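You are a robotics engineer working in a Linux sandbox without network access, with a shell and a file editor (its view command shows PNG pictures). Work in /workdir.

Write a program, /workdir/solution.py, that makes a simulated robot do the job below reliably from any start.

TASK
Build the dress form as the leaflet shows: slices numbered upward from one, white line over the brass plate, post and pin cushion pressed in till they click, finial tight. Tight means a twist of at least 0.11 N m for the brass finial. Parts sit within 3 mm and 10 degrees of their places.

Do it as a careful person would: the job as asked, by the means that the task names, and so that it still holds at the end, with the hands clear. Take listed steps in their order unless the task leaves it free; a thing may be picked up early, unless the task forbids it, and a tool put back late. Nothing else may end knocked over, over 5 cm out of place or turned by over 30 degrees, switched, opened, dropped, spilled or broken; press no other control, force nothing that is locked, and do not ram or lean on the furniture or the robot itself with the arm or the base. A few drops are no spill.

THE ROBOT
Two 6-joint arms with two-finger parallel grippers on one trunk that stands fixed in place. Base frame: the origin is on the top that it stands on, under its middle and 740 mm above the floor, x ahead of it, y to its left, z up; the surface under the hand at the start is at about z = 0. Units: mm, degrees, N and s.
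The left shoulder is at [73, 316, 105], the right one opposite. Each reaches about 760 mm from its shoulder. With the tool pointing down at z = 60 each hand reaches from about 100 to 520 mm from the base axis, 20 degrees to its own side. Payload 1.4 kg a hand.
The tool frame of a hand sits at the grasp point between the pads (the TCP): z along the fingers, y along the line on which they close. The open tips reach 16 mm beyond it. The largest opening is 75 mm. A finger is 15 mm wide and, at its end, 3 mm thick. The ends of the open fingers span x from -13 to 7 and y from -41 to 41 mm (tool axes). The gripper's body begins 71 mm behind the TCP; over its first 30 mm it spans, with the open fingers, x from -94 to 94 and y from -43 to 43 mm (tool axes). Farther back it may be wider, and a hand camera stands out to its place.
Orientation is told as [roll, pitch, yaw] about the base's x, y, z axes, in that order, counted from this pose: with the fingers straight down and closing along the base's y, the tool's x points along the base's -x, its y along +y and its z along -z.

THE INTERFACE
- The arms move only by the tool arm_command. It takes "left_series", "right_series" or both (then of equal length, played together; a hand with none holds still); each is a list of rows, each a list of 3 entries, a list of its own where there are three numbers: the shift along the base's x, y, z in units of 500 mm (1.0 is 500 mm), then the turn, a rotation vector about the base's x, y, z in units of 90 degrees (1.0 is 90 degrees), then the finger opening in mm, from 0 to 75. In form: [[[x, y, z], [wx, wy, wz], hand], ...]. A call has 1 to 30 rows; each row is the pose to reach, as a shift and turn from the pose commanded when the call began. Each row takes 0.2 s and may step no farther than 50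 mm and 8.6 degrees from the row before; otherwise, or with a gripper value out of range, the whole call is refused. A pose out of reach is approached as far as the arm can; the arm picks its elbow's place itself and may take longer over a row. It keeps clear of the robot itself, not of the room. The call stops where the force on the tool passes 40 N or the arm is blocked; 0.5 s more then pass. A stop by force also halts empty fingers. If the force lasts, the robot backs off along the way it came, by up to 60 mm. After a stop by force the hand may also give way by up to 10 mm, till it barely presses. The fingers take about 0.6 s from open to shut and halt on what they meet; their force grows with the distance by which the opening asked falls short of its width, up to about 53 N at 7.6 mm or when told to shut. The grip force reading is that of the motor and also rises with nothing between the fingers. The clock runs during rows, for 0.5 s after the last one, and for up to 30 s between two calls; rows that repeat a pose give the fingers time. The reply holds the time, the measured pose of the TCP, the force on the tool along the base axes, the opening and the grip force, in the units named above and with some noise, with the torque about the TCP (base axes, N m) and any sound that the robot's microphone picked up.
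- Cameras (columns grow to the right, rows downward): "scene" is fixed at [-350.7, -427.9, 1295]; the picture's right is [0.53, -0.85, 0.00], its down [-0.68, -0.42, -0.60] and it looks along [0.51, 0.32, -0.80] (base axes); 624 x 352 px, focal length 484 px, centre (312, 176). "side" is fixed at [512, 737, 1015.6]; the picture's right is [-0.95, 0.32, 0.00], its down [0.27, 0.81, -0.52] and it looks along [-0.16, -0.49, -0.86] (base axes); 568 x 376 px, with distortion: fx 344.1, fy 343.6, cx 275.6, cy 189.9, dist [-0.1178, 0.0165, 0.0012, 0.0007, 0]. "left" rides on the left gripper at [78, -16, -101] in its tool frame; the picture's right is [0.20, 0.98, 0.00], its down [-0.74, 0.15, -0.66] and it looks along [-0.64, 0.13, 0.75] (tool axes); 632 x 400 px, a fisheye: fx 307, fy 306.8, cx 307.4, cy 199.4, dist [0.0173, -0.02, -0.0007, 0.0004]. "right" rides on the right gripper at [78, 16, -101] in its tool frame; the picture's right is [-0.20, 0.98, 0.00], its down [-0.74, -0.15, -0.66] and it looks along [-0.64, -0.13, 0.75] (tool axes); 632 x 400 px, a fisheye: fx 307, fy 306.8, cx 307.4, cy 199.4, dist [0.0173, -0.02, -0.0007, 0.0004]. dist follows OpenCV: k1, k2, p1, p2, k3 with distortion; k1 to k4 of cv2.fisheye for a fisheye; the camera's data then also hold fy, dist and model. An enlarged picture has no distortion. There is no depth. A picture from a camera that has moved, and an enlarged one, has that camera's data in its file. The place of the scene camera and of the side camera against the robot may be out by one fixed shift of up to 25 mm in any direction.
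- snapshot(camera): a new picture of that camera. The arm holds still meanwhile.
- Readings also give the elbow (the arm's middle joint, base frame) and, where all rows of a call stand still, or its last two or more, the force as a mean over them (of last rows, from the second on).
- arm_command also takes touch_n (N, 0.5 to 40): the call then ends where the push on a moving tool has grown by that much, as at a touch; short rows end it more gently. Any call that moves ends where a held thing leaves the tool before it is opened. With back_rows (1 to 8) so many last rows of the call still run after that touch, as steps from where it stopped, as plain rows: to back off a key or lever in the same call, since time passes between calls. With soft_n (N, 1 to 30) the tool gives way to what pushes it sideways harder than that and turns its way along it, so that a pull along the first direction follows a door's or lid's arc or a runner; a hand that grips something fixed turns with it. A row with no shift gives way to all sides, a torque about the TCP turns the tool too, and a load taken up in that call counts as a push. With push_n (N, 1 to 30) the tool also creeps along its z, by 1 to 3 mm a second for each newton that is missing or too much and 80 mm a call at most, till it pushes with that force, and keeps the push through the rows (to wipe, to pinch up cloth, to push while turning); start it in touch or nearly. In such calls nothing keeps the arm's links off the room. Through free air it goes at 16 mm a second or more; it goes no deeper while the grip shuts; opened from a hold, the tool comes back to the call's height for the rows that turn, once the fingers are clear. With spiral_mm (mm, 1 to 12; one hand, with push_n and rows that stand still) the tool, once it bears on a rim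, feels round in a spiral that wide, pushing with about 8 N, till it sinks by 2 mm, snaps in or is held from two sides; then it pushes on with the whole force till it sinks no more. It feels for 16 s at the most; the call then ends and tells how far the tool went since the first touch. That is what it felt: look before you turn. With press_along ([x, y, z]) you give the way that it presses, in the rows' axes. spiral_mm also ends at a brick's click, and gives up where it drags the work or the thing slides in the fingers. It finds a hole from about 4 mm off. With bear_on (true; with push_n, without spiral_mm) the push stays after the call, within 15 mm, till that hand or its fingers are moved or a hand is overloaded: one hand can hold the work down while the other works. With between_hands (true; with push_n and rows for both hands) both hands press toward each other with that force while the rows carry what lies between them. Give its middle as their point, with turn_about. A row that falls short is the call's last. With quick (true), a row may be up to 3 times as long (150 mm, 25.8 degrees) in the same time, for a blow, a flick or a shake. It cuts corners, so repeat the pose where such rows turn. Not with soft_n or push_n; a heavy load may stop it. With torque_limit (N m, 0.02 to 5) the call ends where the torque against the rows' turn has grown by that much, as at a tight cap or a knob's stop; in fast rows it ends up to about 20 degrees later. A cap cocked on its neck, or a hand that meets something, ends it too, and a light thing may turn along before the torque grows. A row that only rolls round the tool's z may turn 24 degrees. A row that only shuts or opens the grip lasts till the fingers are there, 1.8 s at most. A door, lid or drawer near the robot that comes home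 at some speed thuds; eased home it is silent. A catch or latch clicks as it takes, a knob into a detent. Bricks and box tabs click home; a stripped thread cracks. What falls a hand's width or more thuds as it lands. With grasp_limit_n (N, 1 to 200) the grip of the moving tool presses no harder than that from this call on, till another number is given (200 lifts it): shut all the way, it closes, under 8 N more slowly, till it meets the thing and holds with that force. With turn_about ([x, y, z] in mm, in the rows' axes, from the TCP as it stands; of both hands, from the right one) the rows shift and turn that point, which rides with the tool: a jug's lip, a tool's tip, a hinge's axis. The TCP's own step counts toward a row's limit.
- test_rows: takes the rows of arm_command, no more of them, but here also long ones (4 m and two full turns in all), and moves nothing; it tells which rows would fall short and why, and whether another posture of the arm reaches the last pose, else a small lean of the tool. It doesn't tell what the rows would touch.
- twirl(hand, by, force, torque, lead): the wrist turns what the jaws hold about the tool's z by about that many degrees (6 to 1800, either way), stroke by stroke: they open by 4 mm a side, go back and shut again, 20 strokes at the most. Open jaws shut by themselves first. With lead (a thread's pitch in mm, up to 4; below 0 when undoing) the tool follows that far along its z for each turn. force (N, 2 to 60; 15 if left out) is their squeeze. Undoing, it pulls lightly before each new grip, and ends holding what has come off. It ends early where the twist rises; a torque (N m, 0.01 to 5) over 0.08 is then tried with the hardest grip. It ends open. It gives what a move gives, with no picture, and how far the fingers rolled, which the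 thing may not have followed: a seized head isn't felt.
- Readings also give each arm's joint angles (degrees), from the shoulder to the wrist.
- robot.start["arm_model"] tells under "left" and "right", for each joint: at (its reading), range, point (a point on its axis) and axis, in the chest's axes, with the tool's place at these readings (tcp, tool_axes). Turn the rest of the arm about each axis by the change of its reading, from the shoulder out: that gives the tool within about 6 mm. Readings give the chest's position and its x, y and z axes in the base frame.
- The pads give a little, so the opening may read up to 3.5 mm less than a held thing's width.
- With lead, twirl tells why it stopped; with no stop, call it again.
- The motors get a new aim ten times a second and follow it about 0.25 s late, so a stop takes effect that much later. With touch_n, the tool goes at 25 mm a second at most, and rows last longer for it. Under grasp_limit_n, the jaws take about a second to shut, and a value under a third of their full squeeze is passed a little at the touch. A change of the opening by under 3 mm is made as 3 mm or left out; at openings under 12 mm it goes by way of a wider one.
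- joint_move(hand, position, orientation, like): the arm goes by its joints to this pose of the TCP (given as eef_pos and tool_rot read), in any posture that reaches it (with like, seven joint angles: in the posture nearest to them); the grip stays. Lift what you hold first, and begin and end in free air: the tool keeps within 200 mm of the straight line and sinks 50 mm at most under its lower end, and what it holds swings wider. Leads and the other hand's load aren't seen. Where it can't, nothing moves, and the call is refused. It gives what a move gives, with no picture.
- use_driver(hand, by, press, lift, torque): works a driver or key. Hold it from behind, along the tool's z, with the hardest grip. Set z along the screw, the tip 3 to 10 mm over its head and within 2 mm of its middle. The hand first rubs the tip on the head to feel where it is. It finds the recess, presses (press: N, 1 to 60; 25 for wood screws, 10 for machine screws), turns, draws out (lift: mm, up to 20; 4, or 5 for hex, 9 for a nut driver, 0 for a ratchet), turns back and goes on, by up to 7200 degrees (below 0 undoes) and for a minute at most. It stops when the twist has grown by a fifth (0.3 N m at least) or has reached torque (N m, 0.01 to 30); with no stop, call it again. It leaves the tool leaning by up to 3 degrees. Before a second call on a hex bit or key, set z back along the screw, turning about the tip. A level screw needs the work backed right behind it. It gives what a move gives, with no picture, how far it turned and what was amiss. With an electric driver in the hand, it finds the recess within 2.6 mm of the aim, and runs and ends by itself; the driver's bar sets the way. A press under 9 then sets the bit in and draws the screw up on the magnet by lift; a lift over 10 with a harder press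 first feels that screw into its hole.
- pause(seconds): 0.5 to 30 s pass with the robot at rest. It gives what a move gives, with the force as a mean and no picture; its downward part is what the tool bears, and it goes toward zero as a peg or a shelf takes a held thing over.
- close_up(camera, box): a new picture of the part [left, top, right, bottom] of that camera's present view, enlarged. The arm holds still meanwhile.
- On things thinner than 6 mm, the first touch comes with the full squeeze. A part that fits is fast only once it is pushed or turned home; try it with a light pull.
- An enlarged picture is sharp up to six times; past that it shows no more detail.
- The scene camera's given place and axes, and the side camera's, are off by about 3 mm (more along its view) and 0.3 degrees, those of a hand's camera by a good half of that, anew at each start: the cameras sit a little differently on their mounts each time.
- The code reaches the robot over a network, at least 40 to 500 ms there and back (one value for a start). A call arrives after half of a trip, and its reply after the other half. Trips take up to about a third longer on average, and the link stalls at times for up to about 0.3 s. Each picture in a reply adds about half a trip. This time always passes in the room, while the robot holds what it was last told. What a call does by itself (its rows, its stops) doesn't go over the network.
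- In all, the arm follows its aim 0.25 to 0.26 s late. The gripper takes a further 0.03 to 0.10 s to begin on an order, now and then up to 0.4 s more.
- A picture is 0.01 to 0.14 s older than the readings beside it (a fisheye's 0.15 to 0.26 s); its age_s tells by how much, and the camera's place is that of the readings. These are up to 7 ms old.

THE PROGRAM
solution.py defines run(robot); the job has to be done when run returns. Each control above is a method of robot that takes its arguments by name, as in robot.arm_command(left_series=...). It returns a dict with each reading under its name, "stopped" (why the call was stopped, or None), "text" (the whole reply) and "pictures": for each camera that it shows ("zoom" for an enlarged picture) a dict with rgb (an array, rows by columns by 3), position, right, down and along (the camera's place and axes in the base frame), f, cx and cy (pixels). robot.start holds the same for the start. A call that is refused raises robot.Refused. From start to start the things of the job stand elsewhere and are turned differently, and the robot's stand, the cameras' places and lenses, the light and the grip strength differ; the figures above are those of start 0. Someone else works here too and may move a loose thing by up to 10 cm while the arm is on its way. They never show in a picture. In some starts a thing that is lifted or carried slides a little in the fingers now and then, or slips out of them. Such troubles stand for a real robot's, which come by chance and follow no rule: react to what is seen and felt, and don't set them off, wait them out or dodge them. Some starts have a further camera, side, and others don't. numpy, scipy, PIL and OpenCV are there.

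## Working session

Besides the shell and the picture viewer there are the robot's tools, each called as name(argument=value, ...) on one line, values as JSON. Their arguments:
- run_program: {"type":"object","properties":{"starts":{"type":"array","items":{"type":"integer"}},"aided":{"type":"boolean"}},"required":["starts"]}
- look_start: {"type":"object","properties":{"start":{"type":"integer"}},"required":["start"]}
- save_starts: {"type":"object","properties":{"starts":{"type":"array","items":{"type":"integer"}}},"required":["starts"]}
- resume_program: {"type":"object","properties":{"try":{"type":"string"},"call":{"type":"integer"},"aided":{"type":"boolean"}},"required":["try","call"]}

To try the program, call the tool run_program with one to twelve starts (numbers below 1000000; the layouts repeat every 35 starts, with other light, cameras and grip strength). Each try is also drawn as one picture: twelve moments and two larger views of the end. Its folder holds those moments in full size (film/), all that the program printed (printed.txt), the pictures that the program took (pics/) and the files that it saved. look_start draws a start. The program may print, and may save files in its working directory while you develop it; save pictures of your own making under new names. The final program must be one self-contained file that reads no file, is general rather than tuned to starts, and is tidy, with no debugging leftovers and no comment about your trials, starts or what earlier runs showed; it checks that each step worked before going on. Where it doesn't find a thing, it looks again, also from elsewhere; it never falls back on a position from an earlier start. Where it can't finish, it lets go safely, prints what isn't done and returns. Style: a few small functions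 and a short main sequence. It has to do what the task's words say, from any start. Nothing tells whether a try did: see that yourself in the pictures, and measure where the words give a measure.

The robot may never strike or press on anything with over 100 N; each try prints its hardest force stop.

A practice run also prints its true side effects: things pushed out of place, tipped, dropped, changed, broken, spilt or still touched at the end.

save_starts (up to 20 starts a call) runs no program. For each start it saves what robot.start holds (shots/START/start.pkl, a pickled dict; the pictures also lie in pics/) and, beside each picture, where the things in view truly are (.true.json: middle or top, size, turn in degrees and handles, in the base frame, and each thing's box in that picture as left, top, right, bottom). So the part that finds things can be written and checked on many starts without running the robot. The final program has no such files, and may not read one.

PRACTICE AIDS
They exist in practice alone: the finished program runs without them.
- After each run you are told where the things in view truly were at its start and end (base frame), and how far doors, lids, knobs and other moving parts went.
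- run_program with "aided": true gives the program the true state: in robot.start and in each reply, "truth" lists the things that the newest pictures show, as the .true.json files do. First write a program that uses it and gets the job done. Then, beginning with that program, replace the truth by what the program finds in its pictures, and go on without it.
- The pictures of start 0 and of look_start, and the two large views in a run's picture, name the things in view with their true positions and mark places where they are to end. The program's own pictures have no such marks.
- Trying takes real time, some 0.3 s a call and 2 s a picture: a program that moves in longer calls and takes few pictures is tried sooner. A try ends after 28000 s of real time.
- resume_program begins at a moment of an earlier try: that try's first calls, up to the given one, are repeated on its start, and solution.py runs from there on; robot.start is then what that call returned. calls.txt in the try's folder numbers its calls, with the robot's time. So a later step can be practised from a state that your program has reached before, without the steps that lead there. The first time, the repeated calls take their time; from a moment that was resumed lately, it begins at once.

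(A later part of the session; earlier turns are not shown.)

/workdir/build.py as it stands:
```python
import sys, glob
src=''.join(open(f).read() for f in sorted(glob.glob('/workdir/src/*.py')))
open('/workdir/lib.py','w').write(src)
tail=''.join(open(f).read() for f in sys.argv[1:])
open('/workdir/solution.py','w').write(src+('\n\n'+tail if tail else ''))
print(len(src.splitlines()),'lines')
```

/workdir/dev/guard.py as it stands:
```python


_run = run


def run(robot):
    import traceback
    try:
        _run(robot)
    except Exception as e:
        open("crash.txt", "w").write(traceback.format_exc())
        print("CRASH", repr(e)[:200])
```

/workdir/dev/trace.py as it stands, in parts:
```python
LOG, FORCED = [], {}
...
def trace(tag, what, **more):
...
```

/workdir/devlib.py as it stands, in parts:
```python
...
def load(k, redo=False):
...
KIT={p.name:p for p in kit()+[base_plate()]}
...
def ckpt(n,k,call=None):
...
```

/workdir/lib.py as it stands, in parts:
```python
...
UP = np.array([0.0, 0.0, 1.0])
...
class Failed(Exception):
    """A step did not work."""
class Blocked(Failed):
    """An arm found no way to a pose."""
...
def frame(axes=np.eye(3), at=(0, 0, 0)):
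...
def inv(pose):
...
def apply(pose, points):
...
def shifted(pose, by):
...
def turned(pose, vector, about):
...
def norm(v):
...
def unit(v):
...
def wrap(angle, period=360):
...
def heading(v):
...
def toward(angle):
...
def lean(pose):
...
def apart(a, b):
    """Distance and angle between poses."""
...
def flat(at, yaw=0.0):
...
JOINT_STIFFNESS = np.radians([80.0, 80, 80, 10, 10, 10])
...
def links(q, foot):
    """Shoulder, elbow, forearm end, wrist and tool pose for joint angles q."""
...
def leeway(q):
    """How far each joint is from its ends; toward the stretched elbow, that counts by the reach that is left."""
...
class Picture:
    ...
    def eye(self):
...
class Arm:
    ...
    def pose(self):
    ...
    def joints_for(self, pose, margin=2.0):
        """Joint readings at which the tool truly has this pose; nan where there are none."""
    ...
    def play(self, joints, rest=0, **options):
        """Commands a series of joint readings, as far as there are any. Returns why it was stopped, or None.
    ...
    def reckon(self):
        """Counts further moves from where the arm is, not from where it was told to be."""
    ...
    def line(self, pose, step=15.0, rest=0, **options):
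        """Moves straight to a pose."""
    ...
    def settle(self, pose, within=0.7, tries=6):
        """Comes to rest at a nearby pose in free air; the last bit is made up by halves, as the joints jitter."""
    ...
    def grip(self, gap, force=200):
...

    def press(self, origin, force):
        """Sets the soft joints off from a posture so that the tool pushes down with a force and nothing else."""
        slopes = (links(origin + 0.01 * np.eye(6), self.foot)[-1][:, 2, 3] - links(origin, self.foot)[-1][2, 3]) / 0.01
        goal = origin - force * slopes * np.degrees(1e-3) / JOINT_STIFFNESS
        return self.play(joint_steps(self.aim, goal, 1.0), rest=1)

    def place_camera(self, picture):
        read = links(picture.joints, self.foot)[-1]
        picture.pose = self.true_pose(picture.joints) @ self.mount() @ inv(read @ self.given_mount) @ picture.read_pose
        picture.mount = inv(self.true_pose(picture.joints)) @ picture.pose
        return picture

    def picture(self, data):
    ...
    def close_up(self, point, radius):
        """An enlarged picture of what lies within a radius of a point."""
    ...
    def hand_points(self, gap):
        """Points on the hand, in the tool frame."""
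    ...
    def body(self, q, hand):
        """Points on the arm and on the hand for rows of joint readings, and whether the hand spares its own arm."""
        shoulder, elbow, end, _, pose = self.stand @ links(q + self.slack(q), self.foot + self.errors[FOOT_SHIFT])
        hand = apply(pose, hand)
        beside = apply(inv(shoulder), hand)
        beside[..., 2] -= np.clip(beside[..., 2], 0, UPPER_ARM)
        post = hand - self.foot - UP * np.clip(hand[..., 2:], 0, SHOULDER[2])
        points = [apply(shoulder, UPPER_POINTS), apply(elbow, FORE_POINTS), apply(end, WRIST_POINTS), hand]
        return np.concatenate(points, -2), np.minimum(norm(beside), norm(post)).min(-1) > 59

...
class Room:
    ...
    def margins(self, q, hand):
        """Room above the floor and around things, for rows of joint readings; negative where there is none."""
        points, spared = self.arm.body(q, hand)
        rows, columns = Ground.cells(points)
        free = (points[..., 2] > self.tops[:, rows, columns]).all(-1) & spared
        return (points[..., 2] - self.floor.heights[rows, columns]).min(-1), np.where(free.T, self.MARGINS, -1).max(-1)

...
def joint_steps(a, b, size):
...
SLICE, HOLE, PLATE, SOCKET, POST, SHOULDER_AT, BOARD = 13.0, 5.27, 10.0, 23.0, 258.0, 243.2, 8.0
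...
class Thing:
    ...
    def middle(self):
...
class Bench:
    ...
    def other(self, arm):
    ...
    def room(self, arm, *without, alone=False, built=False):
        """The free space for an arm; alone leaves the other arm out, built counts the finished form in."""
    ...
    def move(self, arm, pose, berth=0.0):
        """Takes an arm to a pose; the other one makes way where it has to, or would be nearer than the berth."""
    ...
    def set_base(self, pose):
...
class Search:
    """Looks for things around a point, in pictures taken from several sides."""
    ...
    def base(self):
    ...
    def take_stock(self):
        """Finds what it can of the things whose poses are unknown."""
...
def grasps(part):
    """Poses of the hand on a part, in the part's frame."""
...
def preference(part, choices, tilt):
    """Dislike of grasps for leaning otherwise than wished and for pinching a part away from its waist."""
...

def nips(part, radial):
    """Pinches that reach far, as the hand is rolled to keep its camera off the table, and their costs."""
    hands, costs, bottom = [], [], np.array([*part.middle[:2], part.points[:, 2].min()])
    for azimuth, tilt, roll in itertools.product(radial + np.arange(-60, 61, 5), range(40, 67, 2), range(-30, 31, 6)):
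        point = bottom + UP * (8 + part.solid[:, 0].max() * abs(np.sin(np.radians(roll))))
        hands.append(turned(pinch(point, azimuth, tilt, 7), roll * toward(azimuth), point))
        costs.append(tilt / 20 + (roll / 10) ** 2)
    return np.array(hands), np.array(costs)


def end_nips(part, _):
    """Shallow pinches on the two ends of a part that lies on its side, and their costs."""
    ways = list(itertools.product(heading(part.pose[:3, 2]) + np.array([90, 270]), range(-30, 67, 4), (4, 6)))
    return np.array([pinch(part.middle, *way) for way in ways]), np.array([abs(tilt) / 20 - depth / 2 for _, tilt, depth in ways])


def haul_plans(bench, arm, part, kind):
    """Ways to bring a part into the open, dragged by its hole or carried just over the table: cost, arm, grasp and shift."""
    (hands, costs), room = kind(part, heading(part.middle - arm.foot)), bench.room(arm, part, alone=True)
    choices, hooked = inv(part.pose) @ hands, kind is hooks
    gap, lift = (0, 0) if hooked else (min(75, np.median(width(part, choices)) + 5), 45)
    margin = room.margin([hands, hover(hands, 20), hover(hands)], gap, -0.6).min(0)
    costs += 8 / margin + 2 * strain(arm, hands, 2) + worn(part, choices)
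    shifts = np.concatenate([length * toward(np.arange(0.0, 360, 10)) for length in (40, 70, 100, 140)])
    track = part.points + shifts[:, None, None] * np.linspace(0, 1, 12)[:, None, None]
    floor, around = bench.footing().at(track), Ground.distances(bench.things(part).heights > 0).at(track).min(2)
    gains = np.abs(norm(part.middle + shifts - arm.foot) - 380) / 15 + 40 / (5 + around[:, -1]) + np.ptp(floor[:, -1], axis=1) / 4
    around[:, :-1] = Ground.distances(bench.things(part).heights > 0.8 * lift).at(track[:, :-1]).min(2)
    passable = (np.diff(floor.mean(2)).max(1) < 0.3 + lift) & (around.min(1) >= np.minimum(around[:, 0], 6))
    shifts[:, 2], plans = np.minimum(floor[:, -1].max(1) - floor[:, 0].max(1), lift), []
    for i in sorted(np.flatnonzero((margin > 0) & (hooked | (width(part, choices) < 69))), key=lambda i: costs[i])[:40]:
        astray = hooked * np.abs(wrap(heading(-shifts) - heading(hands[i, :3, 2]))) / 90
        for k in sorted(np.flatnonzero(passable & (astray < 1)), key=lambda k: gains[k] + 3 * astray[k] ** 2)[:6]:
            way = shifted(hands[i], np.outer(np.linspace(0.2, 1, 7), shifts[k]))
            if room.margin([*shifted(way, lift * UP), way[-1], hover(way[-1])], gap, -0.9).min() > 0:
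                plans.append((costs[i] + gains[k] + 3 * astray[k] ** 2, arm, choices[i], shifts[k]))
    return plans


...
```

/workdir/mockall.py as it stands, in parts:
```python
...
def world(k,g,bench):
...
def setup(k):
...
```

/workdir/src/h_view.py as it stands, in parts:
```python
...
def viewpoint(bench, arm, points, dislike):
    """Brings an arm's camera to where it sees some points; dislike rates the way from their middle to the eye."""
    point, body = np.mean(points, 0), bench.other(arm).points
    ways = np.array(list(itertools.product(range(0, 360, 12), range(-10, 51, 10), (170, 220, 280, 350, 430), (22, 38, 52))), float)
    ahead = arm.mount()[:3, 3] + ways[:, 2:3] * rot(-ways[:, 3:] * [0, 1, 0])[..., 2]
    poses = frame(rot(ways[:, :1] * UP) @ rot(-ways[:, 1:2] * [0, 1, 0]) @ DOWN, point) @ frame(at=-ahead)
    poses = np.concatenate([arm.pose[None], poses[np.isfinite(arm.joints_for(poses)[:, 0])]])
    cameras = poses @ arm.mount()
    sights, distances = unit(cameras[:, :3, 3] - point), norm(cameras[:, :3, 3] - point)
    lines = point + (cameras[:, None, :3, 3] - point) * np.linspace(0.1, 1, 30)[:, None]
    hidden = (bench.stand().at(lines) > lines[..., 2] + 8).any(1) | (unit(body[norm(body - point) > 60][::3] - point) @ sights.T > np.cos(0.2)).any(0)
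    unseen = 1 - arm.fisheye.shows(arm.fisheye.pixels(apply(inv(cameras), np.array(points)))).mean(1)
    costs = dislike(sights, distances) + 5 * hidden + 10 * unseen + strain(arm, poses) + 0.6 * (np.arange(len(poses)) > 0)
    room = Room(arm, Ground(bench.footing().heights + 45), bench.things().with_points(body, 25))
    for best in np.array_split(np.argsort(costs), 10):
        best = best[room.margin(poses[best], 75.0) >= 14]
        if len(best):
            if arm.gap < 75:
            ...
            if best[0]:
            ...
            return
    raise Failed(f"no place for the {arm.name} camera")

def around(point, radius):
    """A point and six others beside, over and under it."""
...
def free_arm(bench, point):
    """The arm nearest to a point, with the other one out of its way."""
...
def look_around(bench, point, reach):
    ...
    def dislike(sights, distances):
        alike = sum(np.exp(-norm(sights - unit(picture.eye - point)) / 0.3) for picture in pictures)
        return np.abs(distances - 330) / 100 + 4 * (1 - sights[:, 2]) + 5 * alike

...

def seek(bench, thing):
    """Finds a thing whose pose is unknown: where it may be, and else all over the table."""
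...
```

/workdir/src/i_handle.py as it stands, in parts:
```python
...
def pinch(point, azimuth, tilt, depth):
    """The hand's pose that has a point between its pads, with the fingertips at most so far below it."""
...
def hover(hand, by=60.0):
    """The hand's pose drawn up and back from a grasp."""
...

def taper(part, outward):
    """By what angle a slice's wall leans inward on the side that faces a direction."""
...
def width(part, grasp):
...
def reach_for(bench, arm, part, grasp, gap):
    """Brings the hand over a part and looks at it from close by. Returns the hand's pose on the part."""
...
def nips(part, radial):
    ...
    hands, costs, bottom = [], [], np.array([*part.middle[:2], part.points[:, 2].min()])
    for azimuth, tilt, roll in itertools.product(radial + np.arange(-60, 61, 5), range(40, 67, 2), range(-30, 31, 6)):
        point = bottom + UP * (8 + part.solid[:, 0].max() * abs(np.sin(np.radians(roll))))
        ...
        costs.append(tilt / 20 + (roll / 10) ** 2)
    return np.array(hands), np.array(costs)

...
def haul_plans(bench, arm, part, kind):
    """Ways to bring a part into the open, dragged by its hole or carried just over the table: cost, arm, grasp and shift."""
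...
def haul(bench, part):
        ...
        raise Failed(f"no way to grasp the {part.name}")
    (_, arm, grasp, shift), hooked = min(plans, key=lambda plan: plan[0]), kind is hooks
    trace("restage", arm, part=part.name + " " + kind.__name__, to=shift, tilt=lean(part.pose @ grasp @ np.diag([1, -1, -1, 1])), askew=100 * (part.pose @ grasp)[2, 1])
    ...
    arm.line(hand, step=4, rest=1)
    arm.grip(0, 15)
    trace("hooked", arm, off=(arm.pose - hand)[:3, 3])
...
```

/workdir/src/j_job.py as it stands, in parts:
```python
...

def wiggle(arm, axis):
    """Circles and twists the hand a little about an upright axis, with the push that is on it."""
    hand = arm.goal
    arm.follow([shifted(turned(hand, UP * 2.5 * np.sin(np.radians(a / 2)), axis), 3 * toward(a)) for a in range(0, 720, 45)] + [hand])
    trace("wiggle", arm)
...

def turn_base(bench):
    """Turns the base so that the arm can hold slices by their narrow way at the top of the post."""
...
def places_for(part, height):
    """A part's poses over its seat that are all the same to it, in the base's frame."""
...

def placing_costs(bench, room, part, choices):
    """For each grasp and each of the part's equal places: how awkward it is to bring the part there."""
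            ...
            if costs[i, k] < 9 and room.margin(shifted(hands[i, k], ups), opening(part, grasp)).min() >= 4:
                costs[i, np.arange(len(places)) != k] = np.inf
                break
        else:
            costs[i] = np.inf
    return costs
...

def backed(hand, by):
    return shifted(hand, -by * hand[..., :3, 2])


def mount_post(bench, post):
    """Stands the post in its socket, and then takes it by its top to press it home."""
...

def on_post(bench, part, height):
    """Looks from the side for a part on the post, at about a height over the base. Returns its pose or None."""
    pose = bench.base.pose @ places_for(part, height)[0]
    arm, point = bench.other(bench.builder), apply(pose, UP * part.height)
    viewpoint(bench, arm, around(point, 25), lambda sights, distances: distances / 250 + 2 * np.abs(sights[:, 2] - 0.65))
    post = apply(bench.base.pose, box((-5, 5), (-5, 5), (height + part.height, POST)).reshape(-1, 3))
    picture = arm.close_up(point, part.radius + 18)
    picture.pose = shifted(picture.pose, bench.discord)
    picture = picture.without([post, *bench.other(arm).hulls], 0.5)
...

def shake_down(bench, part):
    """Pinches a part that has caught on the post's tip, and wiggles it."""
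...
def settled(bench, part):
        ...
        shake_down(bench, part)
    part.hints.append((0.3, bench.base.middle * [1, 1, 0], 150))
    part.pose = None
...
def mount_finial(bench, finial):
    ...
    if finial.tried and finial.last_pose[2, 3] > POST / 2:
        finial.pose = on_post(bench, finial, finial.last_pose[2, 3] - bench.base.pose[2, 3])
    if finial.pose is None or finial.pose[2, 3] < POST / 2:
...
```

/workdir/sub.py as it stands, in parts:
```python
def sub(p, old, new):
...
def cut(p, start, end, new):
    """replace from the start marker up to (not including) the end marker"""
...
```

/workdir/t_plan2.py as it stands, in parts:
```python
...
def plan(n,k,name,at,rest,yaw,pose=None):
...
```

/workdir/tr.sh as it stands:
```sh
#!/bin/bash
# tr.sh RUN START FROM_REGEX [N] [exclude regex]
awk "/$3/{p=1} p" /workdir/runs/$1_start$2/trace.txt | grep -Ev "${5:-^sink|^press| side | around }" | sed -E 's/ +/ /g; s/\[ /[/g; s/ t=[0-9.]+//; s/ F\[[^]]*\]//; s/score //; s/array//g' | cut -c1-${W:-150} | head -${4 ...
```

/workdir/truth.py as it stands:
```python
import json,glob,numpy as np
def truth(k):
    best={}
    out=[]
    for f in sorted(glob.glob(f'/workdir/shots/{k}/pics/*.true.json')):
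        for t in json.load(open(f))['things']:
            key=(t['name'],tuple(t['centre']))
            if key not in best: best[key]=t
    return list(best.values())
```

```bash
cd /workdir && export OMP_NUM_THREADS=1 OPENBLAS_NUM_THREADS=1 && cp -r src /tmp/src044 && cat > e1.py <<'EOF'
from sub import *
# press
cut('c_arm','''    def press(self, origin, force):''','''    def place_camera''','''    def pressing(self, origin, force):
        """Where to send the soft joints from a posture so that the tool pushes down with a force and nothing else."""
        slopes = (links(origin + 0.01 * np.eye(6), self.foot)[-1][:, 2, 3] - links(origin, self.foot)[-1][2, 3]) / 0.01
        return origin - force * slopes * np.degrees(1e-3) / JOINT_STIFFNESS

    def press(self, origin, force):
        return self.play(joint_steps(self.aim, self.pressing(origin, force), 1.0), rest=1)

''')
sub('c_arm','and whether the hand spares its own arm.','and how near the hand comes to its own arm.')
sub('c_arm','norm(post)).min(-1) > 59','norm(post)).min(-1)')
sub('c_arm','points, spared = self.arm.body(q, hand)','points, nearness = self.arm.body(q, hand)')
sub('c_arm','.all(-1) & spared','.all(-1) & (nearness > 59)')
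sub('j_job','''def placing_costs(''','''def crowding(arm, hand):
    """Grows as pressing hard in a pose would mean sending the hand into its own arm."""
    _, nearness = arm.body(arm.pressing(arm.joints_for(hand), 36)[None], arm.hand_points(35))
    return max(0, 58 - nearness[0]) / 2


def placing_costs(''')
sub('j_job','''                costs[i, np.arange(len(places)) != k] = np.inf
''','''                costs[i, np.arange(len(places)) != k] = np.inf
                if part is bench.cushion:
                    costs[i, k] += crowding(room.arm, shifted(hands[i, k], -12 * UP))
''')
# search
sub('h_view','raise Failed(f"no place for the {arm.name} camera")','raise Blocked(f"no place for the {arm.name} camera")')
cut('h_view','''        return np.abs(distances - 330) / 100''','''def seek(''','''        return np.abs(distances - 330) / 100 + 4 * (1 - sights[:, 2]) + 5 * alike + bench.rng.uniform(0, 0.3, len(sights))

    for _ in range(4):
        with contextlib.suppress(Blocked):
            viewpoint(bench, arm, around(point, reach / 2) * [1, 1, 0], dislike)
            pictures.append(arm.close_up(point + 10 * UP, reach))
            pictures[-1].play = 2.0
            trace("around", pictures[-1], part="base")
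    if len(pictures) > 1:
        Search(bench, pictures, point, reach).take_stock()
    trace("found", point.round(), views=len(pictures), unknown=[part.name for part in bench.parts if part.pose is None])


''')
# haul
cut('i_handle','''    for azimuth, tilt, roll in itertools.product(radial''','''    return np.array(hands), np.array(costs)''','''    for azimuth, tilt, roll in itertools.product(radial + np.arange(-60, 61, 5), range(40, 67, 2), range(-36, 37, 6)):
        point = bottom + UP * (8 + part.solid[:, 0].max() * abs(np.sin(np.radians(roll))))
        for short in (0, 5) if abs(roll) > 15 and abs(azimuth - radial) < 12 else (0,):
            hands.append(backed(turned(pinch(point, azimuth, tilt, 7), roll * toward(azimuth), point), short))
            costs.append(tilt / 20 + (roll / 10) ** 2 + 0.7 * short)
''')
sub('j_job','''def backed(hand, by):
    return shifted(hand, -by * hand[..., :3, 2])


''','')
sub('i_handle','''def taper(''','''def backed(hand, by):
    return shifted(hand, -by * hand[..., :3, 2])


def taper(''')
cut('i_handle','''    (_, arm, grasp, shift), hooked = min(plans''','''    arm.grip(0, 15)''','''    (_, arm, first, _), hooked = min(plans, key=lambda plan: plan[0]), kind is hooks
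    reach_for(bench, arm, part, first, 0 if hooked else 75)
    if not (plans := haul_plans(bench, arm, part, kind)):
        raise Failed(f"the {part.name} is just out of reach")
    _, _, grasp, shift = min(plans, key=lambda plan: plan[0] + apart(plan[2], first)[1] / 10)
    trace("restage", arm, part=part.name + " " + kind.__name__, to=shift, tilt=lean(part.pose @ grasp @ np.diag([1, -1, -1, 1])), askew=100 * (part.pose @ grasp)[2, 1], change=apart(grasp, first))
    hand, (gap, lift) = part.pose @ grasp, (0, -6) if hooked else (width(part, grasp) + 8, 48)
    arm.grip(gap)
    bench.move(arm, hover(hand))
    arm.settle(shifted(hand, 12 * UP), within=1)
    arm.line(hand, step=4, rest=1)
''')
# caught parts
sub('j_job','''def on_post(bench, part, height):''','''def on_post(bench, arm, part, height):''')
sub('j_job','''    arm, point = bench.other(bench.builder), apply(pose, UP * part.height)
''','''    point = apply(pose, UP * part.height)
''')
sub('j_job','shifted(picture.pose, bench.discord)','shifted(picture.pose, bench.discord * (arm is not bench.builder))')
cut('j_job','def shake_down(','''    part.hints.append((0.3, bench.base.middle''','''def shake_down(bench, part, turn):
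    """Jiggles a part that has caught on the post's shoulder between loose fingers. Tells if they found it there."""
    arm, point = free_arm(bench, bench.base.pose[:3, 3]), apply(bench.base.pose, UP * (SHOULDER_AT + part.height / 2))
    radial = heading(point - arm.foot)
    hand = pinch(point, radial + (wrap(heading(bench.base.pose[:3, 1]) - radial, 180) if part.number else turn), 50, 7)
    arm.grip(75)
    bench.move(arm, backed(hand, 45))
    arm.line(hand, step=6, rest=1)
    arm.settle(hand)
    gap = arm.grip(0, 6)
    trace("shake", arm, off=(arm.pose - hand)[:3, 3])
    if gap > 20:
        arm.reckon()
        arm.grip(gap + 5)
        wiggle(arm, point, 5)
    arm.grip(75)
    arm.line(backed(hand, 45), rest=1)
    return gap > 20


def settled(bench, part):
    """Tells if a part sits in its place on the post; one that has caught on the shoulder is shaken down first."""
    builder = bench.builder
    for turn in (30, -30, 0, 40, -40):
        if any(on_post(bench, arm, part, part.seat[2, 3]) is not None for arm in (bench.other(builder), builder)):
            return True
        if part.pose is None:
            part.pose = on_post(bench, builder, part, SHOULDER_AT)
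        if part.pose is None or not shake_down(bench, part, turn):
            break
''')
sub('j_job','on_post(bench, finial, finial.last_pose','on_post(bench, bench.builder, finial, finial.last_pose')
sub('j_job','def wiggle(arm, axis):','def wiggle(arm, axis, radius=3):')
sub('j_job','axis), 3 * toward(a))','axis), radius * toward(a))')
EOF
python3 e1.py && grep -n "def look_around" -A24 src/h_view.py | cut -c1-160; grep -n "def haul(" -A36 src/i_handle.py | cut -c1-140; grep -h "seat neck ring\|seat neck s\|seat collar\|seat stem" runs/0{35,39,44}_start*/trace.txt | sed -E 's/#[0-9]+ seat //; s/ at.*//' | sort | awk '{k=$1 $2; v[k]=v[k] " " $NF} END{for(k in v) print k, v[k]}'; awk '/mount.*neck ring/{p=1} p' runs/044_start20/trace.txt | grep -m1 "^down"; ls runs/044_start20/ckpt* | tail -n 30 | sed 's/.*ckpt_//' | sort -n | tail -2
```

```text
42:def look_around(bench, point, reach):
43-    """Searches the table around a point in enlarged pictures from four sides."""
44-    arm, pictures = free_arm(bench, point), []
45-
46-    def dislike(sights, distances):
47-        alike = sum(np.exp(-norm(sights - unit(picture.eye - point)) / 0.3) for picture in pictures)
48-        return np.abs(distances - 330) / 100 + 4 * (1 - sights[:, 2]) + 5 * alike + bench.rng.uniform(0, 0.3, len(sights))
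49-
50-    for _ in range(4):
51-        with contextlib.suppress(Blocked):
52-            viewpoint(bench, arm, around(point, reach / 2) * [1, 1, 0], dislike)
53-            pictures.append(arm.close_up(point + 10 * UP, reach))
54-            pictures[-1].play = 2.0
55-            trace("around", pictures[-1], part="base")
56-    if len(pictures) > 1:
57-        Search(bench, pictures, point, reach).take_stock()
58-    trace("found", point.round(), views=len(pictures), unknown=[part.name for part in bench.parts if part.pose is None])
59-
60-
61-def seek(bench, thing):
62-    """Finds a thing whose pose is unknown: where it may be, and else all over the table."""
63-    start, visited = thing.hints[0][1] if thing.hints else bench.centre, []
64-    tiles = [bench.centre + (x, y, 0) for x in (-230, -30, 170) for y in range(-500, 501, 200)]
65-    thing.hints += [(0.27 - norm(tile - start) / 20000, tile, 150) for tile in tiles]
66-    while thing.pose is None and thing.hints and len(visited) < 40:
361:def haul(bench, part):
362-    """Brings a part that cannot be grasped well as it lies to a better place."""
363-    kinds = [end_nips if 70 < lean(part.pose) < 110 else nips]
364-    if lean(part.pose) < 45 and part not in (bench.cushion, bench.finial):
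365-        kinds = [nips, hooks] if len(part.tried) % 3 == 2 else [hooks, nips]
366-    for kind in kinds:
367-        if plans := [plan for arm in bench.arms for plan in haul_plans(bench, arm, part, kind)]:
368-            break
369-    else:
370-        part.miss()
371-        raise Failed(f"no way to grasp the {part.name}")
372-    (_, arm, first, _), hooked = min(plans, key=lambda plan: plan[0]), kind is hooks
373-    reach_for(bench, arm, part, first, 0 if hooked else 75)
374-    if not (plans := haul_plans(bench, arm, part, kind)):
375-        raise Failed(f"the {part.name} is just out of reach")
376-    _, _, grasp, shift = min(plans, key=lambda plan: plan[0] + apart(plan[2], first)[1] / 10)
377-    trace("restage", arm, part=part.name + " " + kind.__name__, to=shift, tilt=lean(part.pose @ grasp @ np.diag([1, -1, -1, 1])), askew=
378-    hand, (gap, lift) = part.pose @ grasp, (0, -6) if hooked else (width(part, grasp) + 8, 48)
379-    arm.grip(gap)
380-    bench.move(arm, hover(hand))
381-    arm.settle(shifted(hand, 12 * UP), within=1)
382-    arm.line(hand, step=4, rest=1)
383-    arm.grip(0, 15)
384-    trace("hooked", arm, off=(arm.pose - hand)[:3, 3])
385-    for by in (lift * UP + 8 * unit(shift) * (not hooked), shift + lift * UP, shift + 2 * UP):
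386-        arm.line(shifted(hand, by), step=5, rest=1)
387-    trace("dragged", arm, off=(arm.pose - hand)[:3, 3])
388-    arm.grip(gap)
389-    arm.follow([shifted(hand, shift + 15 * UP), hover(shifted(hand, shift))], rest=1)
390-    part.lose(part.middle + shift * 0.7)
391-    seek(bench, part)
stemscore  0.15 0.24 0.49 0.54 0.54 0.55 0.59 0.62 0.62 0.65 0.65 0.66 0.66 0.67 0.67 0.69 0.71 0.71 0.72 0.73 0.73 0.73 0.74 0.74 0.75 0.76
collarscore  0.54 0.57 0.64 0.64 0.67 0.68 0.68 0.68 0.68 0.69 0.69 0.69 0.69 0.70 0.71 0.72 0.73 0.73 0.73 0.74 0.75 0.77 0.78 0.81
neckscore  0.09 0.23 0.24 0.25 0.46 0.52 0.56 0.57 0.59 0.59 0.61 0.62 0.64 0.64 0.64 0.65 0.66 0.67 0.70 0.72 0.73 0.73 0.73 0.74 0.77 0.77 0.79
neckring  0.19 0.21 0.23 0.24 0.31 0.32 0.34 0.41 0.50 0.53 0.53 0.56 0.57 0.58 0.58 0.59 0.59 0.60 0.60 0.60 0.62 0.63 0.64 0.65 0.67 0.67 0.70 0.71 0.72 0.76
down left t=2704.1 [317.9 422.7 262.4] F[-1.1 -0.2  2.1] gap 29.4 depth=19.2 want=19.0 off=[ 0.8 -0.1]
1161_2559.8.pkz
1215_2645.3.pkz
```

```bash
cd /workdir && export OMP_NUM_THREADS=1 OPENBLAS_NUM_THREADS=1 && cat > e1.py <<'EOF'
from sub import *
sub('i_handle','first, 0 if hooked else 75)','first, 0 if hooked else width(part, first) + 8)')
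sub('i_handle','np.median(width(part, choices)) + 5)','np.median(width(part, choices)) + 7)')
EOF
python3 e1.py; awk '$2>2700 && $2<2716' runs/044_start20/calls.txt | tr '\n' ';'; grep pause runs/044_start25/calls.txt | head -5; grep pause runs/044_start24/calls.txt | head -5; ls dev; python3 build.py; cat > t_h.py <<'EOF'
from devlib import *
import time
b=ckpt(44,25,111); arm=b.arms[0]; part=b.cushion; p0=part.pose; out=toward(heading(part.middle-arm.foot))
for d in (-10,0,3,6,10,14):
    t=time.time(); part.pose=shifted(p0,d*out); P=haul_plans(b,arm,part,nips)
    if P:
        c,_,g,s=min(P,key=lambda p:p[0]); h=part.pose@g
        print(d,len(P),round(c,1),s,'roll',np.degrees(np.arcsin(h[2,1])).round(),'middle in hand',apply(inv(h),part.middle),leeway(arm.joints_for(h,-1)),f'{time.time()-t:.0f}s')
    else: print(d,'none')
for n,k,c in ((44,24,102),(44,20,None),(39,11,None),(44,21,None)):
    c=c or sorted(int(f.split('_')[-2]) for f in glob.glob(f'runs/{n:03d}_start{k}/ckpt_*'))[3]
    t=time.time(); b=ckpt(n,k,c); part=b.cushion; ch=grasps(part); room=b.room(b.builder,part,alone=True)
    C=placing_costs(b,room,part,ch).min(1)+preference(part,ch,10); le=np.degrees(np.arctan2(-ch[:,2,0],-ch[:,2,2])).round()
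    print(k,{int(a):round(float(C[le==a].min()),1) for a in np.unique(le) if np.isfinite(C[le==a].min())},f'{time.time()-t:.0f}s')
EOF
python3 t_h.py
```

```text
1253 2702.0 s arm_command;1254 2703.1 s arm_command;1255 2704.1 s arm_command;1256 2705.5 s arm_command;1257 2707.9 s arm_command;1258 2708.7 s close_up;1259 2709.6 s close_up;1260 2715.2 s arm_command;72 206.9 s pause
94 328.2 s pause
95 332.8 s pause
111 358.9 s pause
74 208.8 s pause
86 234.0 s pause
87 238.4 s pause
102 261.8 s pause
447 730.6 s pause
close.py
drops.py
drops2.py
e1.py
e2.py
e3.py
e4.py
e5.py
e6.py
e7.py
e8.py
full.py
guard.py
lost.py
old_survey.txt
probe.py
resume0.py
survey.py
trace.py
w0.py
2659 lines
-10 121 28.3 [ -24.31 -137.87    8.  ] roll -24.0 middle in hand [5.65 0.52 8.24] [83.59 43.01 -0.33 60.16 83.65 83.15] 3s
0 98 30.5 [ -24.31 -137.87    8.  ] roll -30.0 middle in hand [6.81 1.49 8.38] [83.13 47.45  2.53 74.08 84.65 79.05] 3s
3 79 32.2 [ -24.31 -137.87    8.  ] roll -30.0 middle in hand [6.79 1.49 8.76] [82.77 42.38 -0.09 66.17 86.16 79.11] 3s
6 64 32.5 [ -24.31 -137.87    8.  ] roll -30.0 middle in hand [6.81 1.49 8.38] [82.01 42.04 -0.   68.71 86.01 82.02] 2s
10 20 36.8 [ -24.31 -137.87    8.  ] roll -36.0 middle in hand [7.71 2.69 9.43] [81.68 41.9   0.08 69.94 86.16 74.86] 2s
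14 10 37.4 [ -24.31 -137.87    8.  ] roll -36.0 middle in hand [7.78 2.69 8.54] [80.15 39.06 -0.44 71.94 78.39 79.9 ] 2s
24 {-20: 2.3, -15: 1.8, -10: 1.3, -5: 1.0, 0: 0.7, 5: 0.3, 10: 0.0, 15: 1.4, 20: 12.8, 25: 22.6} 3s
20 {-25: 2.8, -20: 2.2, -15: 1.8, -10: 1.3, -5: 1.0, 0: 0.7, 5: 0.3, 10: 0.0, 15: 6.1, 20: 16.4, 25: 22.5} 3s
11 {-25: 2.7, -20: 2.2, -15: 1.9, -10: 1.4, -5: 1.1, 0: 0.7, 5: 0.4, 10: 1.9, 15: 11.4, 20: 18.0, 25: 21.4} 3s
21 {-25: 3.2, -20: 2.9, -15: 2.4, -10: 1.9, -5: 1.1, 0: 0.7, 5: 0.4, 10: 0.1, 15: 0.4, 20: 0.7, 25: 1.1} 3s
```

```bash
cd /workdir && export OMP_NUM_THREADS=1 OPENBLAS_NUM_THREADS=1 && cat > e1.py <<'EOF'
from sub import *
cut('i_handle','''        for short in (0, 5)''','''    return np.array(hands), np.array(costs)''','''        hands.append(turned(pinch(point, azimuth, tilt, 7), roll * toward(azimuth), point))
        costs.append(tilt / 20 + (roll / 10) ** 2)
''')
EOF
python3 e1.py; cat > dev/r45.py <<'EOF'


def _ring(bench):
    global insert, STOP
    STOP, real = None, insert
    bench.parts[-2].tried = [frame()]
    bench.set_base(flat([323.4, 425.7, 7.3], heading(bench.base.pose[:3, 0])))

    def once(*a):
        global insert
        insert = real
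    insert = once
    bench.builder.gap = 44.0


STOP = "pin cushion"
FORCED[2708] = ("/workdir/runs/044_start20/ckpt_1215_2645.3.pkz", 1257, _ring)
EOF
python3 build.py; cat > t_s.py <<'EOF'
from mockall import *
k=int(sys.argv[1])
r,g,notes=setup(k); b=g['Bench'](r); world(k,g,b); g['turn_base'](b)
for name in ('collar','slice 3','slice 9','neck','neck ring'):
    part=next(p for p in b.parts if p.name==name)
    for p in b.parts[:b.parts.index(part)]: p.mounted=True
    b.set_base(b.base.pose); part.pose=b.base.pose@part.seat
    op=g['on_post']; g['on_post']=lambda *a:(op(*a),None)[1]; sd=g['shake_down']; g['shake_down']=lambda *a:(sd(*a),print('shook',a[2],end=' '),True)[2]
    try: print(name,g['settled'](b,part),r.calls)
    except Exception as e: print(name,'ERR',repr(e)); traceback.print_exc(limit=-2)
    g['on_post'],g['shake_down']=op,sd
EOF
for k in 0 7; do timeout 280 python3 t_s.py $k > /tmp/s$k.txt 2>&1 & done; wait; cat /tmp/s0.txt /tmp/s7.txt | cut -c1-200
```

```text
2658 lines
shook 30 shook -30 shook 0 shook 40 shook -40 collar False 67
shook 30 shook -30 shook 0 shook 40 shook -40 slice 3 False 118
shook 30 shook -30 shook 0 shook 40 shook -40 slice 9 False 184
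shook 30 shook -30 shook 0 shook 40 shook -40 neck False 228
shook 30 shook -30 shook 0 shook 40 shook -40 neck ring False 273
shook 30 shook -30 shook 0 shook 40 shook -40 collar False 62
shook 30 shook -30 shook 0 shook 40 shook -40 slice 3 False 112
shook 30 shook -30 shook 0 shook 40 shook -40 slice 9 False 169
shook 30 shook -30 shook 0 shook 40 shook -40 neck False 217
shook 30 shook -30 shook 0 shook 40 shook -40 neck ring False 265
```

```bash
cd /workdir && export OMP_NUM_THREADS=1 OPENBLAS_NUM_THREADS=1 && cat > e1.py <<'EOF'
from sub import *
cut('j_job','''    arm, point = free_arm(bench, bench.base.pose[:3, 3]), apply(''','''    arm.grip(75)''','''    part.pose = bench.base.pose @ places_for(part, SHOULDER_AT)[0]
    arm, point = free_arm(bench, bench.base.pose[:3, 3]), apply(part.pose, UP * part.height / 2)
    radial = heading(point - arm.foot)
    hand = pinch(point, radial + (wrap(heading(part.pose[:3, 1]) - radial, 180) if part.number else turn), 50, 7)
''')
EOF
python3 e1.py; python3 build.py; timeout 280 python3 t_s.py 9 2>&1 | cut -c1-150; python3 -c "
from devlib import *
s=KIT['slice 3']; print(s.seat, np.ptp(s.solid,axis=0))"; python3 build.py dev/trace.py dev/full.py dev/r45.py dev/guard.py
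```

```text
2659 lines
shook 30 shook -30 shook 0 shook 40 shook -40 collar False 72
shook 30 shook -30 shook 0 shook 40 shook -40 slice 3 False 131
shook 30 shook -30 shook 0 shook 40 shook -40 slice 9 False 188
shook 30 shook -30 shook 0 shook 40 shook -40 neck False 233
shook 30 shook -30 shook 0 shook 40 shook -40 neck ring False 287
[[-1. -0.  0.  0.]
 [ 0. -1.  0.  0.]
 [ 0.  0.  1. 88.]
 [ 0.  0.  0.  1.]] [54. 84. 13.]
2659 lines
```

resume_program(try="044_start25", call=111)

```text
start 25: the program ran to its end; ended at 2846 s after 483 calls; force stops 0; side effects: none; picture: runs/045_start25/film.png
truly, at the start (base frame, mm): brass collar middle [458.0, 488.0, 5.0], turned 78.0 degrees; turned stem middle [181.0, 250.0, 17.0], turned 98.0 degrees; blue body slice middle [505.0, 12.0, 11.0], turned -125.0 degrees; pink body slice middle [195.0, 781.0, 11.0], turned 87.0 degrees; yellow body slice middle [149.0, 433.0, 7.0], turned 6.0 degrees; green body slice middle [367.0, 696.0, 15.0], turned 0.0 degrees; blue body slice middle [241.0, 929.0, 7.0], turned 134.0 degrees; pink body slice middle [349.0, 64.0, 15.0], turned -90.0 degrees; yellow body slice middle [482.0, 390.0, 7.0], turned 84.0 degrees; green body slice middle [367.0, 795.0, 15.0], turned 180.0 degrees; blue body slice middle [367.0, 180.0, 15.0], turned 0.0 degrees; pink body slice middle [113.0, 570.0, 7.0], turned -83.0 degrees; yellow body slice middle [262.0, 90.0, 15.0], turned -180.0 degrees; green body slice middle [213.0, 668.0, 15.0], turned -28.0 degrees; linen neck middle [293.0, 246.0, 17.0], turned 109.0 degrees; neck ring middle [292.0, 757.0, 12.0], turned -154.0 degrees
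truly, at the end (base frame, mm): brass collar middle [458.0, 488.0, 5.0], turned 78.0 degrees; turned stem middle [181.0, 250.0, 17.0], turned 98.0 degrees; blue body slice middle [505.0, 12.0, 11.0], turned -125.0 degrees; pink body slice middle [195.0, 781.0, 11.0], turned 87.0 degrees; yellow body slice middle [149.0, 433.0, 7.0], turned 6.0 degrees; green body slice middle [367.0, 696.0, 15.0], turned 0.0 degrees; blue body slice middle [241.0, 929.0, 7.0], turned 134.0 degrees; pink body slice middle [349.0, 64.0, 15.0], turned -90.0 degrees; yellow body slice middle [482.0, 390.0, 7.0], turned 84.0 degrees; green body slice middle [367.0, 795.0, 15.0], turned 180.0 degrees; blue body slice middle [367.0, 180.0, 15.0], turned 0.0 degrees; pink body slice middle [113.0, 570.0, 7.0], turned -83.0 degrees; yellow body slice middle [262.0, 90.0, 15.0], turned -180.0 degrees; green body slice middle [213.0, 668.0, 15.0], turned -28.0 degrees; linen neck middle [293.0, 246.0, 17.0], turned 109.0 degrees; neck ring middle [292.0, 757.0, 12.0], turned -154.0 degrees
Trying again: no way to grasp the pin cushion
Trying again: no way to grasp the pin cushion
Trying again: no way to grasp the pin cushion
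Trying again: no way to grasp the pin cushion
Trying again: no way to grasp the pin cushion
Giving up, as the pin cushion is nowhere to be seen. Not mounted: pin cushion, post, collar, stem, slice 1, slice 2, slice 3, slice 4, slice 5, slice 6, slice 7, slice 8, slice 9, slice 10, slice 11, slice 12, neck, neck ring, finial
```

resume_program(try="044_start20", call=1257)

```text
start 20: the program ran to its end; ended at 3235 s after 228 calls; force stops 0; side effects: none; picture: runs/046_start20/film.png
truly, at the start (base frame, mm): brass collar middle [84.0, 492.0, 5.0], turned -169.0 degrees; turned stem middle [270.0, 168.0, 23.0], turned 119.0 degrees; blue body slice middle [240.0, 265.0, 15.0], turned 178.0 degrees; pink body slice middle [304.0, 594.0, 15.0], turned -19.0 degrees; yellow body slice middle [367.0, 282.0, 15.0], turned 0.0 degrees; green body slice middle [367.0, 696.0, 15.0], turned 0.0 degrees; blue body slice middle [336.0, 911.0, 7.0], turned 121.0 degrees; pink body slice middle [385.0, 25.0, 12.0], turned 98.0 degrees; yellow body slice middle [206.0, 395.0, 7.0], turned 135.0 degrees; green body slice middle [367.0, 795.0, 15.0], turned 180.0 degrees; blue body slice middle [367.0, 180.0, 15.0], turned 0.0 degrees; pink body slice middle [262.0, 698.0, 15.0], turned 180.0 degrees; yellow body slice middle [262.0, 90.0, 15.0], turned -180.0 degrees; green body slice middle [163.0, 487.0, 7.0], turned 26.0 degrees; linen neck middle [503.0, 145.0, 17.0], turned 32.0 degrees; neck ring middle [480.0, 505.0, 4.0], turned -95.0 degrees
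truly, at the end (base frame, mm): brass collar middle [335.0, 437.0, 36.0], turned -167.0 degrees; turned stem middle [335.0, 437.0, 56.0], turned -152.0 degrees; blue body slice middle [336.0, 436.0, 77.0], turned -149.0 degrees; pink body slice middle [336.0, 435.0, 90.0], turned -149.0 degrees; yellow body slice middle [336.0, 435.0, 103.0], turned -149.0 degrees; green body slice middle [335.0, 436.0, 116.0], turned -149.0 degrees; blue body slice middle [335.0, 437.0, 129.0], turned -151.0 degrees; pink body slice middle [334.0, 438.0, 142.0], turned -149.0 degrees; yellow body slice middle [334.0, 439.0, 155.0], turned -149.0 degrees; green body slice middle [333.0, 441.0, 168.0], turned -149.0 degrees; blue body slice middle [333.0, 441.0, 180.0], turned -149.0 degrees; pink body slice middle [333.0, 440.0, 193.0], turned -150.0 degrees; yellow body slice middle [335.0, 437.0, 206.0], turned -149.0 degrees; green body slice middle [336.0, 436.0, 219.0], turned -149.0 degrees; linen neck middle [335.0, 437.0, 235.0], turned 136.0 degrees; neck ring middle [335.0, 437.0, 248.0], turned -39.0 degrees
The dress form is built.
```

```bash
cd /workdir; ls -l --time-style=full-iso runs/045_start25/trace.txt runs/046_start20/trace.txt | cut -c25-; W=220 ./tr.sh 045 25 "mount" 24; W=150 ./tr.sh 046 20 "mount" 12; grep -E "^gap|^swing" runs/046_start20/trace.txt | sed -E 's/ +/ /g' | cut -c1-170 | tail -12; grep "finial finial" runs/046_start20/trace.txt | sed -E 's/.* at //; s/ lean.*//' | tr '\n' ' '
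```

```text
 11861 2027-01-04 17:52:20.320463629 +0000 runs/045_start25/trace.txt
  8736 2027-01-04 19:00:16.908289473 +0000 runs/046_start20/trace.txt
== mount {'part': 'pin cushion', 'cpu': 4}
#0 look pin cushion 0.77 at [478.3 880.6 2. ] lean 0 moved [-0.9 2. 1.8] [-1. 1.5 -0. ]
restage left [459.8 849.7 76.1] gap 49.8 part=pin cushion nips to=[-24.3 -137.9 8. ] tilt=59.3 askew=-40.7 change=[1.1 4.9]
hooked left [479.2 882.3 38.5] gap 0.0 off=[4.6 4.3 14.1]
dragged left [452.7 739.6 35.6] gap 0.0 off=[-21.9 -138.5 11.2]
found [461. 784. 0.] {'views': 4, 'unknown': []}
#5 look pin cushion 0.79 at [508.8 863.7 1.7] lean 0 moved [0.4 -1.2 1. ] [-0.6 0.6 -0. ]
restage left [484.7 838.6 74.7] gap 48.5 part=pin cushion nips to=[-47.9 -131.6 8. ] tilt=61.0 askew=-50.0 change=[0.2 0.8]
hooked left [508.1 864.5 39.2] gap 0.0 off=[4. 2.5 13.6]
dragged left [457.5 731.6 38.9] gap 0.0 off=[-46.6 -130.4 13.3]
found [475. 772. 0.] {'views': 4, 'unknown': []}
FAILED no way to grasp the pin cushion {}
#10 base base 0.71 at [349. 416.1 9.5] lean 0 moved [0.5 -0.3 -0.6] [0. -0. 0.1]
found [540. 852. 0.] {'views': 4, 'unknown': []}
FAILED no way to grasp the pin cushion {}
#15 base base 0.68 at [349. 416.4 9.6] lean 0 moved [0. 0.3 0. ] [0. -0. 0.1]
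found [541. 852. 0.] {'views': 4, 'unknown': []}
#20 look pin cushion 0.62 at [538.9 850. 1.6] lean 1 moved [-1.5 -1.8 1.3] [-0.3 0.1 0. ]
restage left [525. 817.2 74.7] gap 48.8 part=pin cushion nips to=[-64.3 -76.6 8. ] tilt=64.3 askew=-50.0 change=[1.6 7.4]
!! call 208 [] stopped in row 2 (left hand): the held thing left the tool; the commanded pose is now the measured one
hooked left [536.2 852.7 38.1] gap 0.0 off=[1.3 5.4 13.4]
dragged left [472.5 769.9 41.1] gap 0.0 off=[-62.4 -77.4 16.3]
found [494. 796. 0.] {'views': 4, 'unknown': []}
FAILED no way to grasp the pin cushion {}
restored /workdir/runs/044_start20/ckpt_1215_2645.3.pkz after mount neck
== mount {'part': 'neck ring', 'cpu': 2}
#0 seat neck ring 0.26 at [323.3 425.8 243.1] lean 0 moved [-0.1 0.1 -0.2] [-0. -0. -0.]
#1 seat neck ring 0.38 at [323.7 425.7 245.3] lean 0 moved [0.3 -0. 2. ] [0. 0.1 -0. ]
shake left [321.7 423.2 261.9] gap 31.0 off=[-0.1 -0.1 -1.3]
wiggle left [321.1 424.3 263.1] gap 35.8 
#2 seat neck ring 0.41 at [322.4 426.2 243.4] lean 0 moved [-1. 0.5 0.1] [-0. -0.2 0. ]
#3 seat neck ring 0.74 at [322.1 424.3 242.5] lean 0 moved [-1.3 -1.4 -0.8] [0. -0.3 0. ]
== checkpoint call 1276 cpu=6 before after mount neck ring
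== mount {'part': 'finial', 'cpu': 6}
fetch left [294.5 430.9 304.6] gap 74.9 part=finial cost=[0.4 0. ] tilt=40.0
#4 look finial 0.76 at [455.6 90.1 8.2] lean 1 moved [1.7 0. 0.8] [0. 0.2 -0. ]
swing left t=3138.1 [318.6 425. 273. ] F[-2.4 -1.3 0.8] gap 23.0 a=-51.6 T=[ 15. -11. 4.] stopped=None
gap 3.7 {}
swing left t=3156.6 [317.6 424.4 273.2] F[-3.5 -0.5 0.1] gap 23.0 a=-51.6 T=[14. -9. 2.] stopped=None
gap 3.5 {}
swing left t=3175.1 [319.3 423.1 273.3] F[-2.8 -0.5 1.7] gap 22.7 a=-51.7 T=[10. -3. 1.] stopped=None
gap 3.2 {}
swing left t=3193.1 [319.1 423.5 271.8] F[-2.9 0.9 1.5] gap 22.7 a=-52.0 T=[17. -4. 0.] stopped=None
gap 2.9 {}
swing left t=3213.1 [319.8 431.1 272.9] F[-2.1 1.1 1.6] gap 22.7 a=-45.0 T=[-11. -1. -6.] stopped=stopped in row 27 (left hand): the torque grew by the amount asked; the 
gap 3.2 {}
swing left t=3223.4 [321.2 428.3 270.5] F[-0.7 1.1 -0.7] gap 23.0 a=50.9 T=[ 4. 7. -18.] stopped=stopped in row 2 (left hand): the torque grew by the amount asked; the co
gap 3.1 {}
[322.9 424.2 260.9] [321.8 425.2 261.4] [322.  424.2 260.7] [322.1 424.  260.5] [322.2 423.8 260.1] [322.1 424.  260. ] [322.3 423.5 259.5] [322.5 423.1 259.4] [322.6 422.6 259.1] [322.8 422.2 258.4] [322.8 422.6 258.4] [322.9 422.4 258.2] [323.  422.2 258.1] [323.2 422.  257.5] [323.2 422.  257.3] [323.2 421.8 257.1] [323.  421.6 256.9] [323.2 421.5 256.6] [323.3 421.3 256.4] [323.3 421.4 255.8] [323.2 421.7 255.7] [323.4 421.3 255.2] [324.7 431.9 255.5] [322.1 433.6 254.7] 
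```

```bash
cd /workdir && export OMP_NUM_THREADS=1 OPENBLAS_NUM_THREADS=1; python3 -c "
from devlib import *
import json
fs=sorted(glob.glob('runs/045_start25/pics/*_left.json'))[:26]
for f in fs:
    d=json.load(open(f)); print(f[-13:-10],np.round(d['position']),end='; ')
print(); print(os.popen('ls runs/045_start25/pics | grep png | head -30 | xargs; head -22 runs/045_start25/calls.txt | xargs').read())
"; grep -E "^hooked|^restage" runs/045_start25/trace.txt | head -2
```

```text
154_zoom.png 173_zoom.png 176_zoom.png 178_zoom.png 180_zoom.png 184_zoom.png 203_zoom.png 205_zoom.png 207_zoom.png 210_zoom.png 213_zoom.png 215_zoom.png 217_zoom.png 219_zoom.png 221_zoom.png 224_zoom.png 226_zoom.png 228_zoom.png 230_zoom.png 232_zoom.png 238_zoom.png 257_zoom.png 259_zoom.png 261_zoom.png 263_zoom.png 266_zoom.png 268_zoom.png 270_zoom.png 272_zoom.png 274_zoom.png
1 5.6 s arm_command 2 5.8 s snapshot 3 11.8 s arm_command 4 13.3 s arm_command 5 13.5 s snapshot 6 18.2 s arm_command 7 18.3 s snapshot 8 22.0 s arm_command 9 22.1 s snapshot 10 26.8 s arm_command 11 27.0 s snapshot 12 32.1 s arm_command 13 32.2 s snapshot 14 35.5 s arm_command 15 35.6 s snapshot 16 40.5 s arm_command 17 40.7 s snapshot 18 43.8 s arm_command 19 43.9 s snapshot 20 48.8 s arm_command 21 48.9 s snapshot 22 54.0 s arm_command

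restage left t=386.3 [459.8 849.7  76.1] F[0.8 1.4 0.4] gap 49.8 part=pin cushion nips to=[ -24.3 -137.9    8. ] tilt=59.3 askew=-40.7 change=[1.1 4.9]
hooked left t=404.9 [479.2 882.3  38.5] F[-1.8 -1.   0.2] gap 0.0 off=[ 4.6  4.3 14.1]
```

```bash
cd /workdir && export OMP_NUM_THREADS=1 OPENBLAS_NUM_THREADS=1 && cat > e1.py <<'EOF'
from sub import *
cut('i_handle','def nips(','def end_nips(','''def nips(part, radial):
    """Pinches and their costs. Those that reach far take the part high up and short of its middle, or with a roll."""
    points, hands, costs = part.points, [], []
    spread, bottom = norm((points - part.middle)[:, :2]), np.array([*part.middle[:2], points[:, 2].min()])
    wall = points[spread > 0.99 * spread.max(), 2].max() - bottom[2]
    for roll, up, short in itertools.product(range(-18, 19, 6), range(0, 13, 3), range(0, 13, 3)):
        rise = part.solid[:, 0].max() * abs(np.sin(np.radians(roll)))
        if up + 2 * rise <= max(wall - 3, 0):
            turns = np.arange(-20, 21, 5) if up or short else np.arange(-60, 61, 5)
            for azimuth, tilt in itertools.product(radial + turns, range(50 if up or short else 40, 67, 2)):
                point = bottom + UP * (8 + up + rise) - short * toward(azimuth)
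                hands.append(turned(pinch(point, azimuth, tilt, 7), roll * toward(azimuth), point))
                costs.append(tilt / 20 + (roll / 10) ** 2 + ((up + 2 * rise) / 5) ** 2 + (short / 4) ** 2)
    return np.array(hands), np.array(costs)


''')
sub('i_handle','''    arm.line(hand, step=4, rest=1)
    arm.grip(0, 15)
''','''    arm.line(hand, step=4, rest=1)
    arm.settle(hand, within=1, tries=0 if hooked else 3)
    trace("down", arm, off=(arm.pose - hand)[:3, 3], corner=apply(arm.pose, np.array([7, 0, 16.0])) - part.middle * [1, 1, 0] - part.points[:, 2].min() * UP)
    arm.grip(0, 15)
''')
sub('i_handle','8 * unit(shift)','16 * unit(shift)')
EOF
python3 e1.py; python3 build.py; cat > t_h.py <<'EOF'
from devlib import *
import time
b=ckpt(44,25,111); arm=b.arms[0]; part=b.cushion; p0=part.pose; out=toward(heading(part.middle-arm.foot))
for d in (-30,-20,-10,0,3,6,10,14):
    t=time.time(); part.pose=shifted(p0,d*out); P=haul_plans(b,arm,part,nips)
    if P:
        c,_,g,s=min(P,key=lambda p:p[0]); h=part.pose@g; k=apply(h,np.array([7,0,16.]))-part.pose[:3,3]
        print(d,len(P),round(c,1),s,'roll',np.degrees(np.arcsin(h[2,1])).round(),'corner',round(k@toward(heading(h[:3,2])),1),k[2].round(1),'az',wrap(heading(h[:3,2])-heading(out)).round(),leeway(arm.joints_for(h,-1))[2].round(1),f'{time.time()-t:.0f}s')
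    else: print(d,'none')
print(len(nips(part,0)[0]))
EOF
python3 t_h.py
```

```text
2667 lines
-30 120 24.1 [  -0. -140.    8.] roll -0.0 corner 1.8 3.4 az -10.0 -0.2 9s
-20 156 29.2 [ -24.31 -137.87    8.  ] roll 0.0 corner -0.7 9.4 az -5.0 0.2 8s
-10 143 31.5 [ -24.31 -137.87    8.  ] roll -18.0 corner 2.7 6.4 az 7.0 0.0 7s
0 10 40.4 [ -24.31 -137.87    8.  ] roll -18.0 corner -6.1 6.4 az 7.0 -0.5 5s
3 none
6 none
10 none
14 none
10388
```

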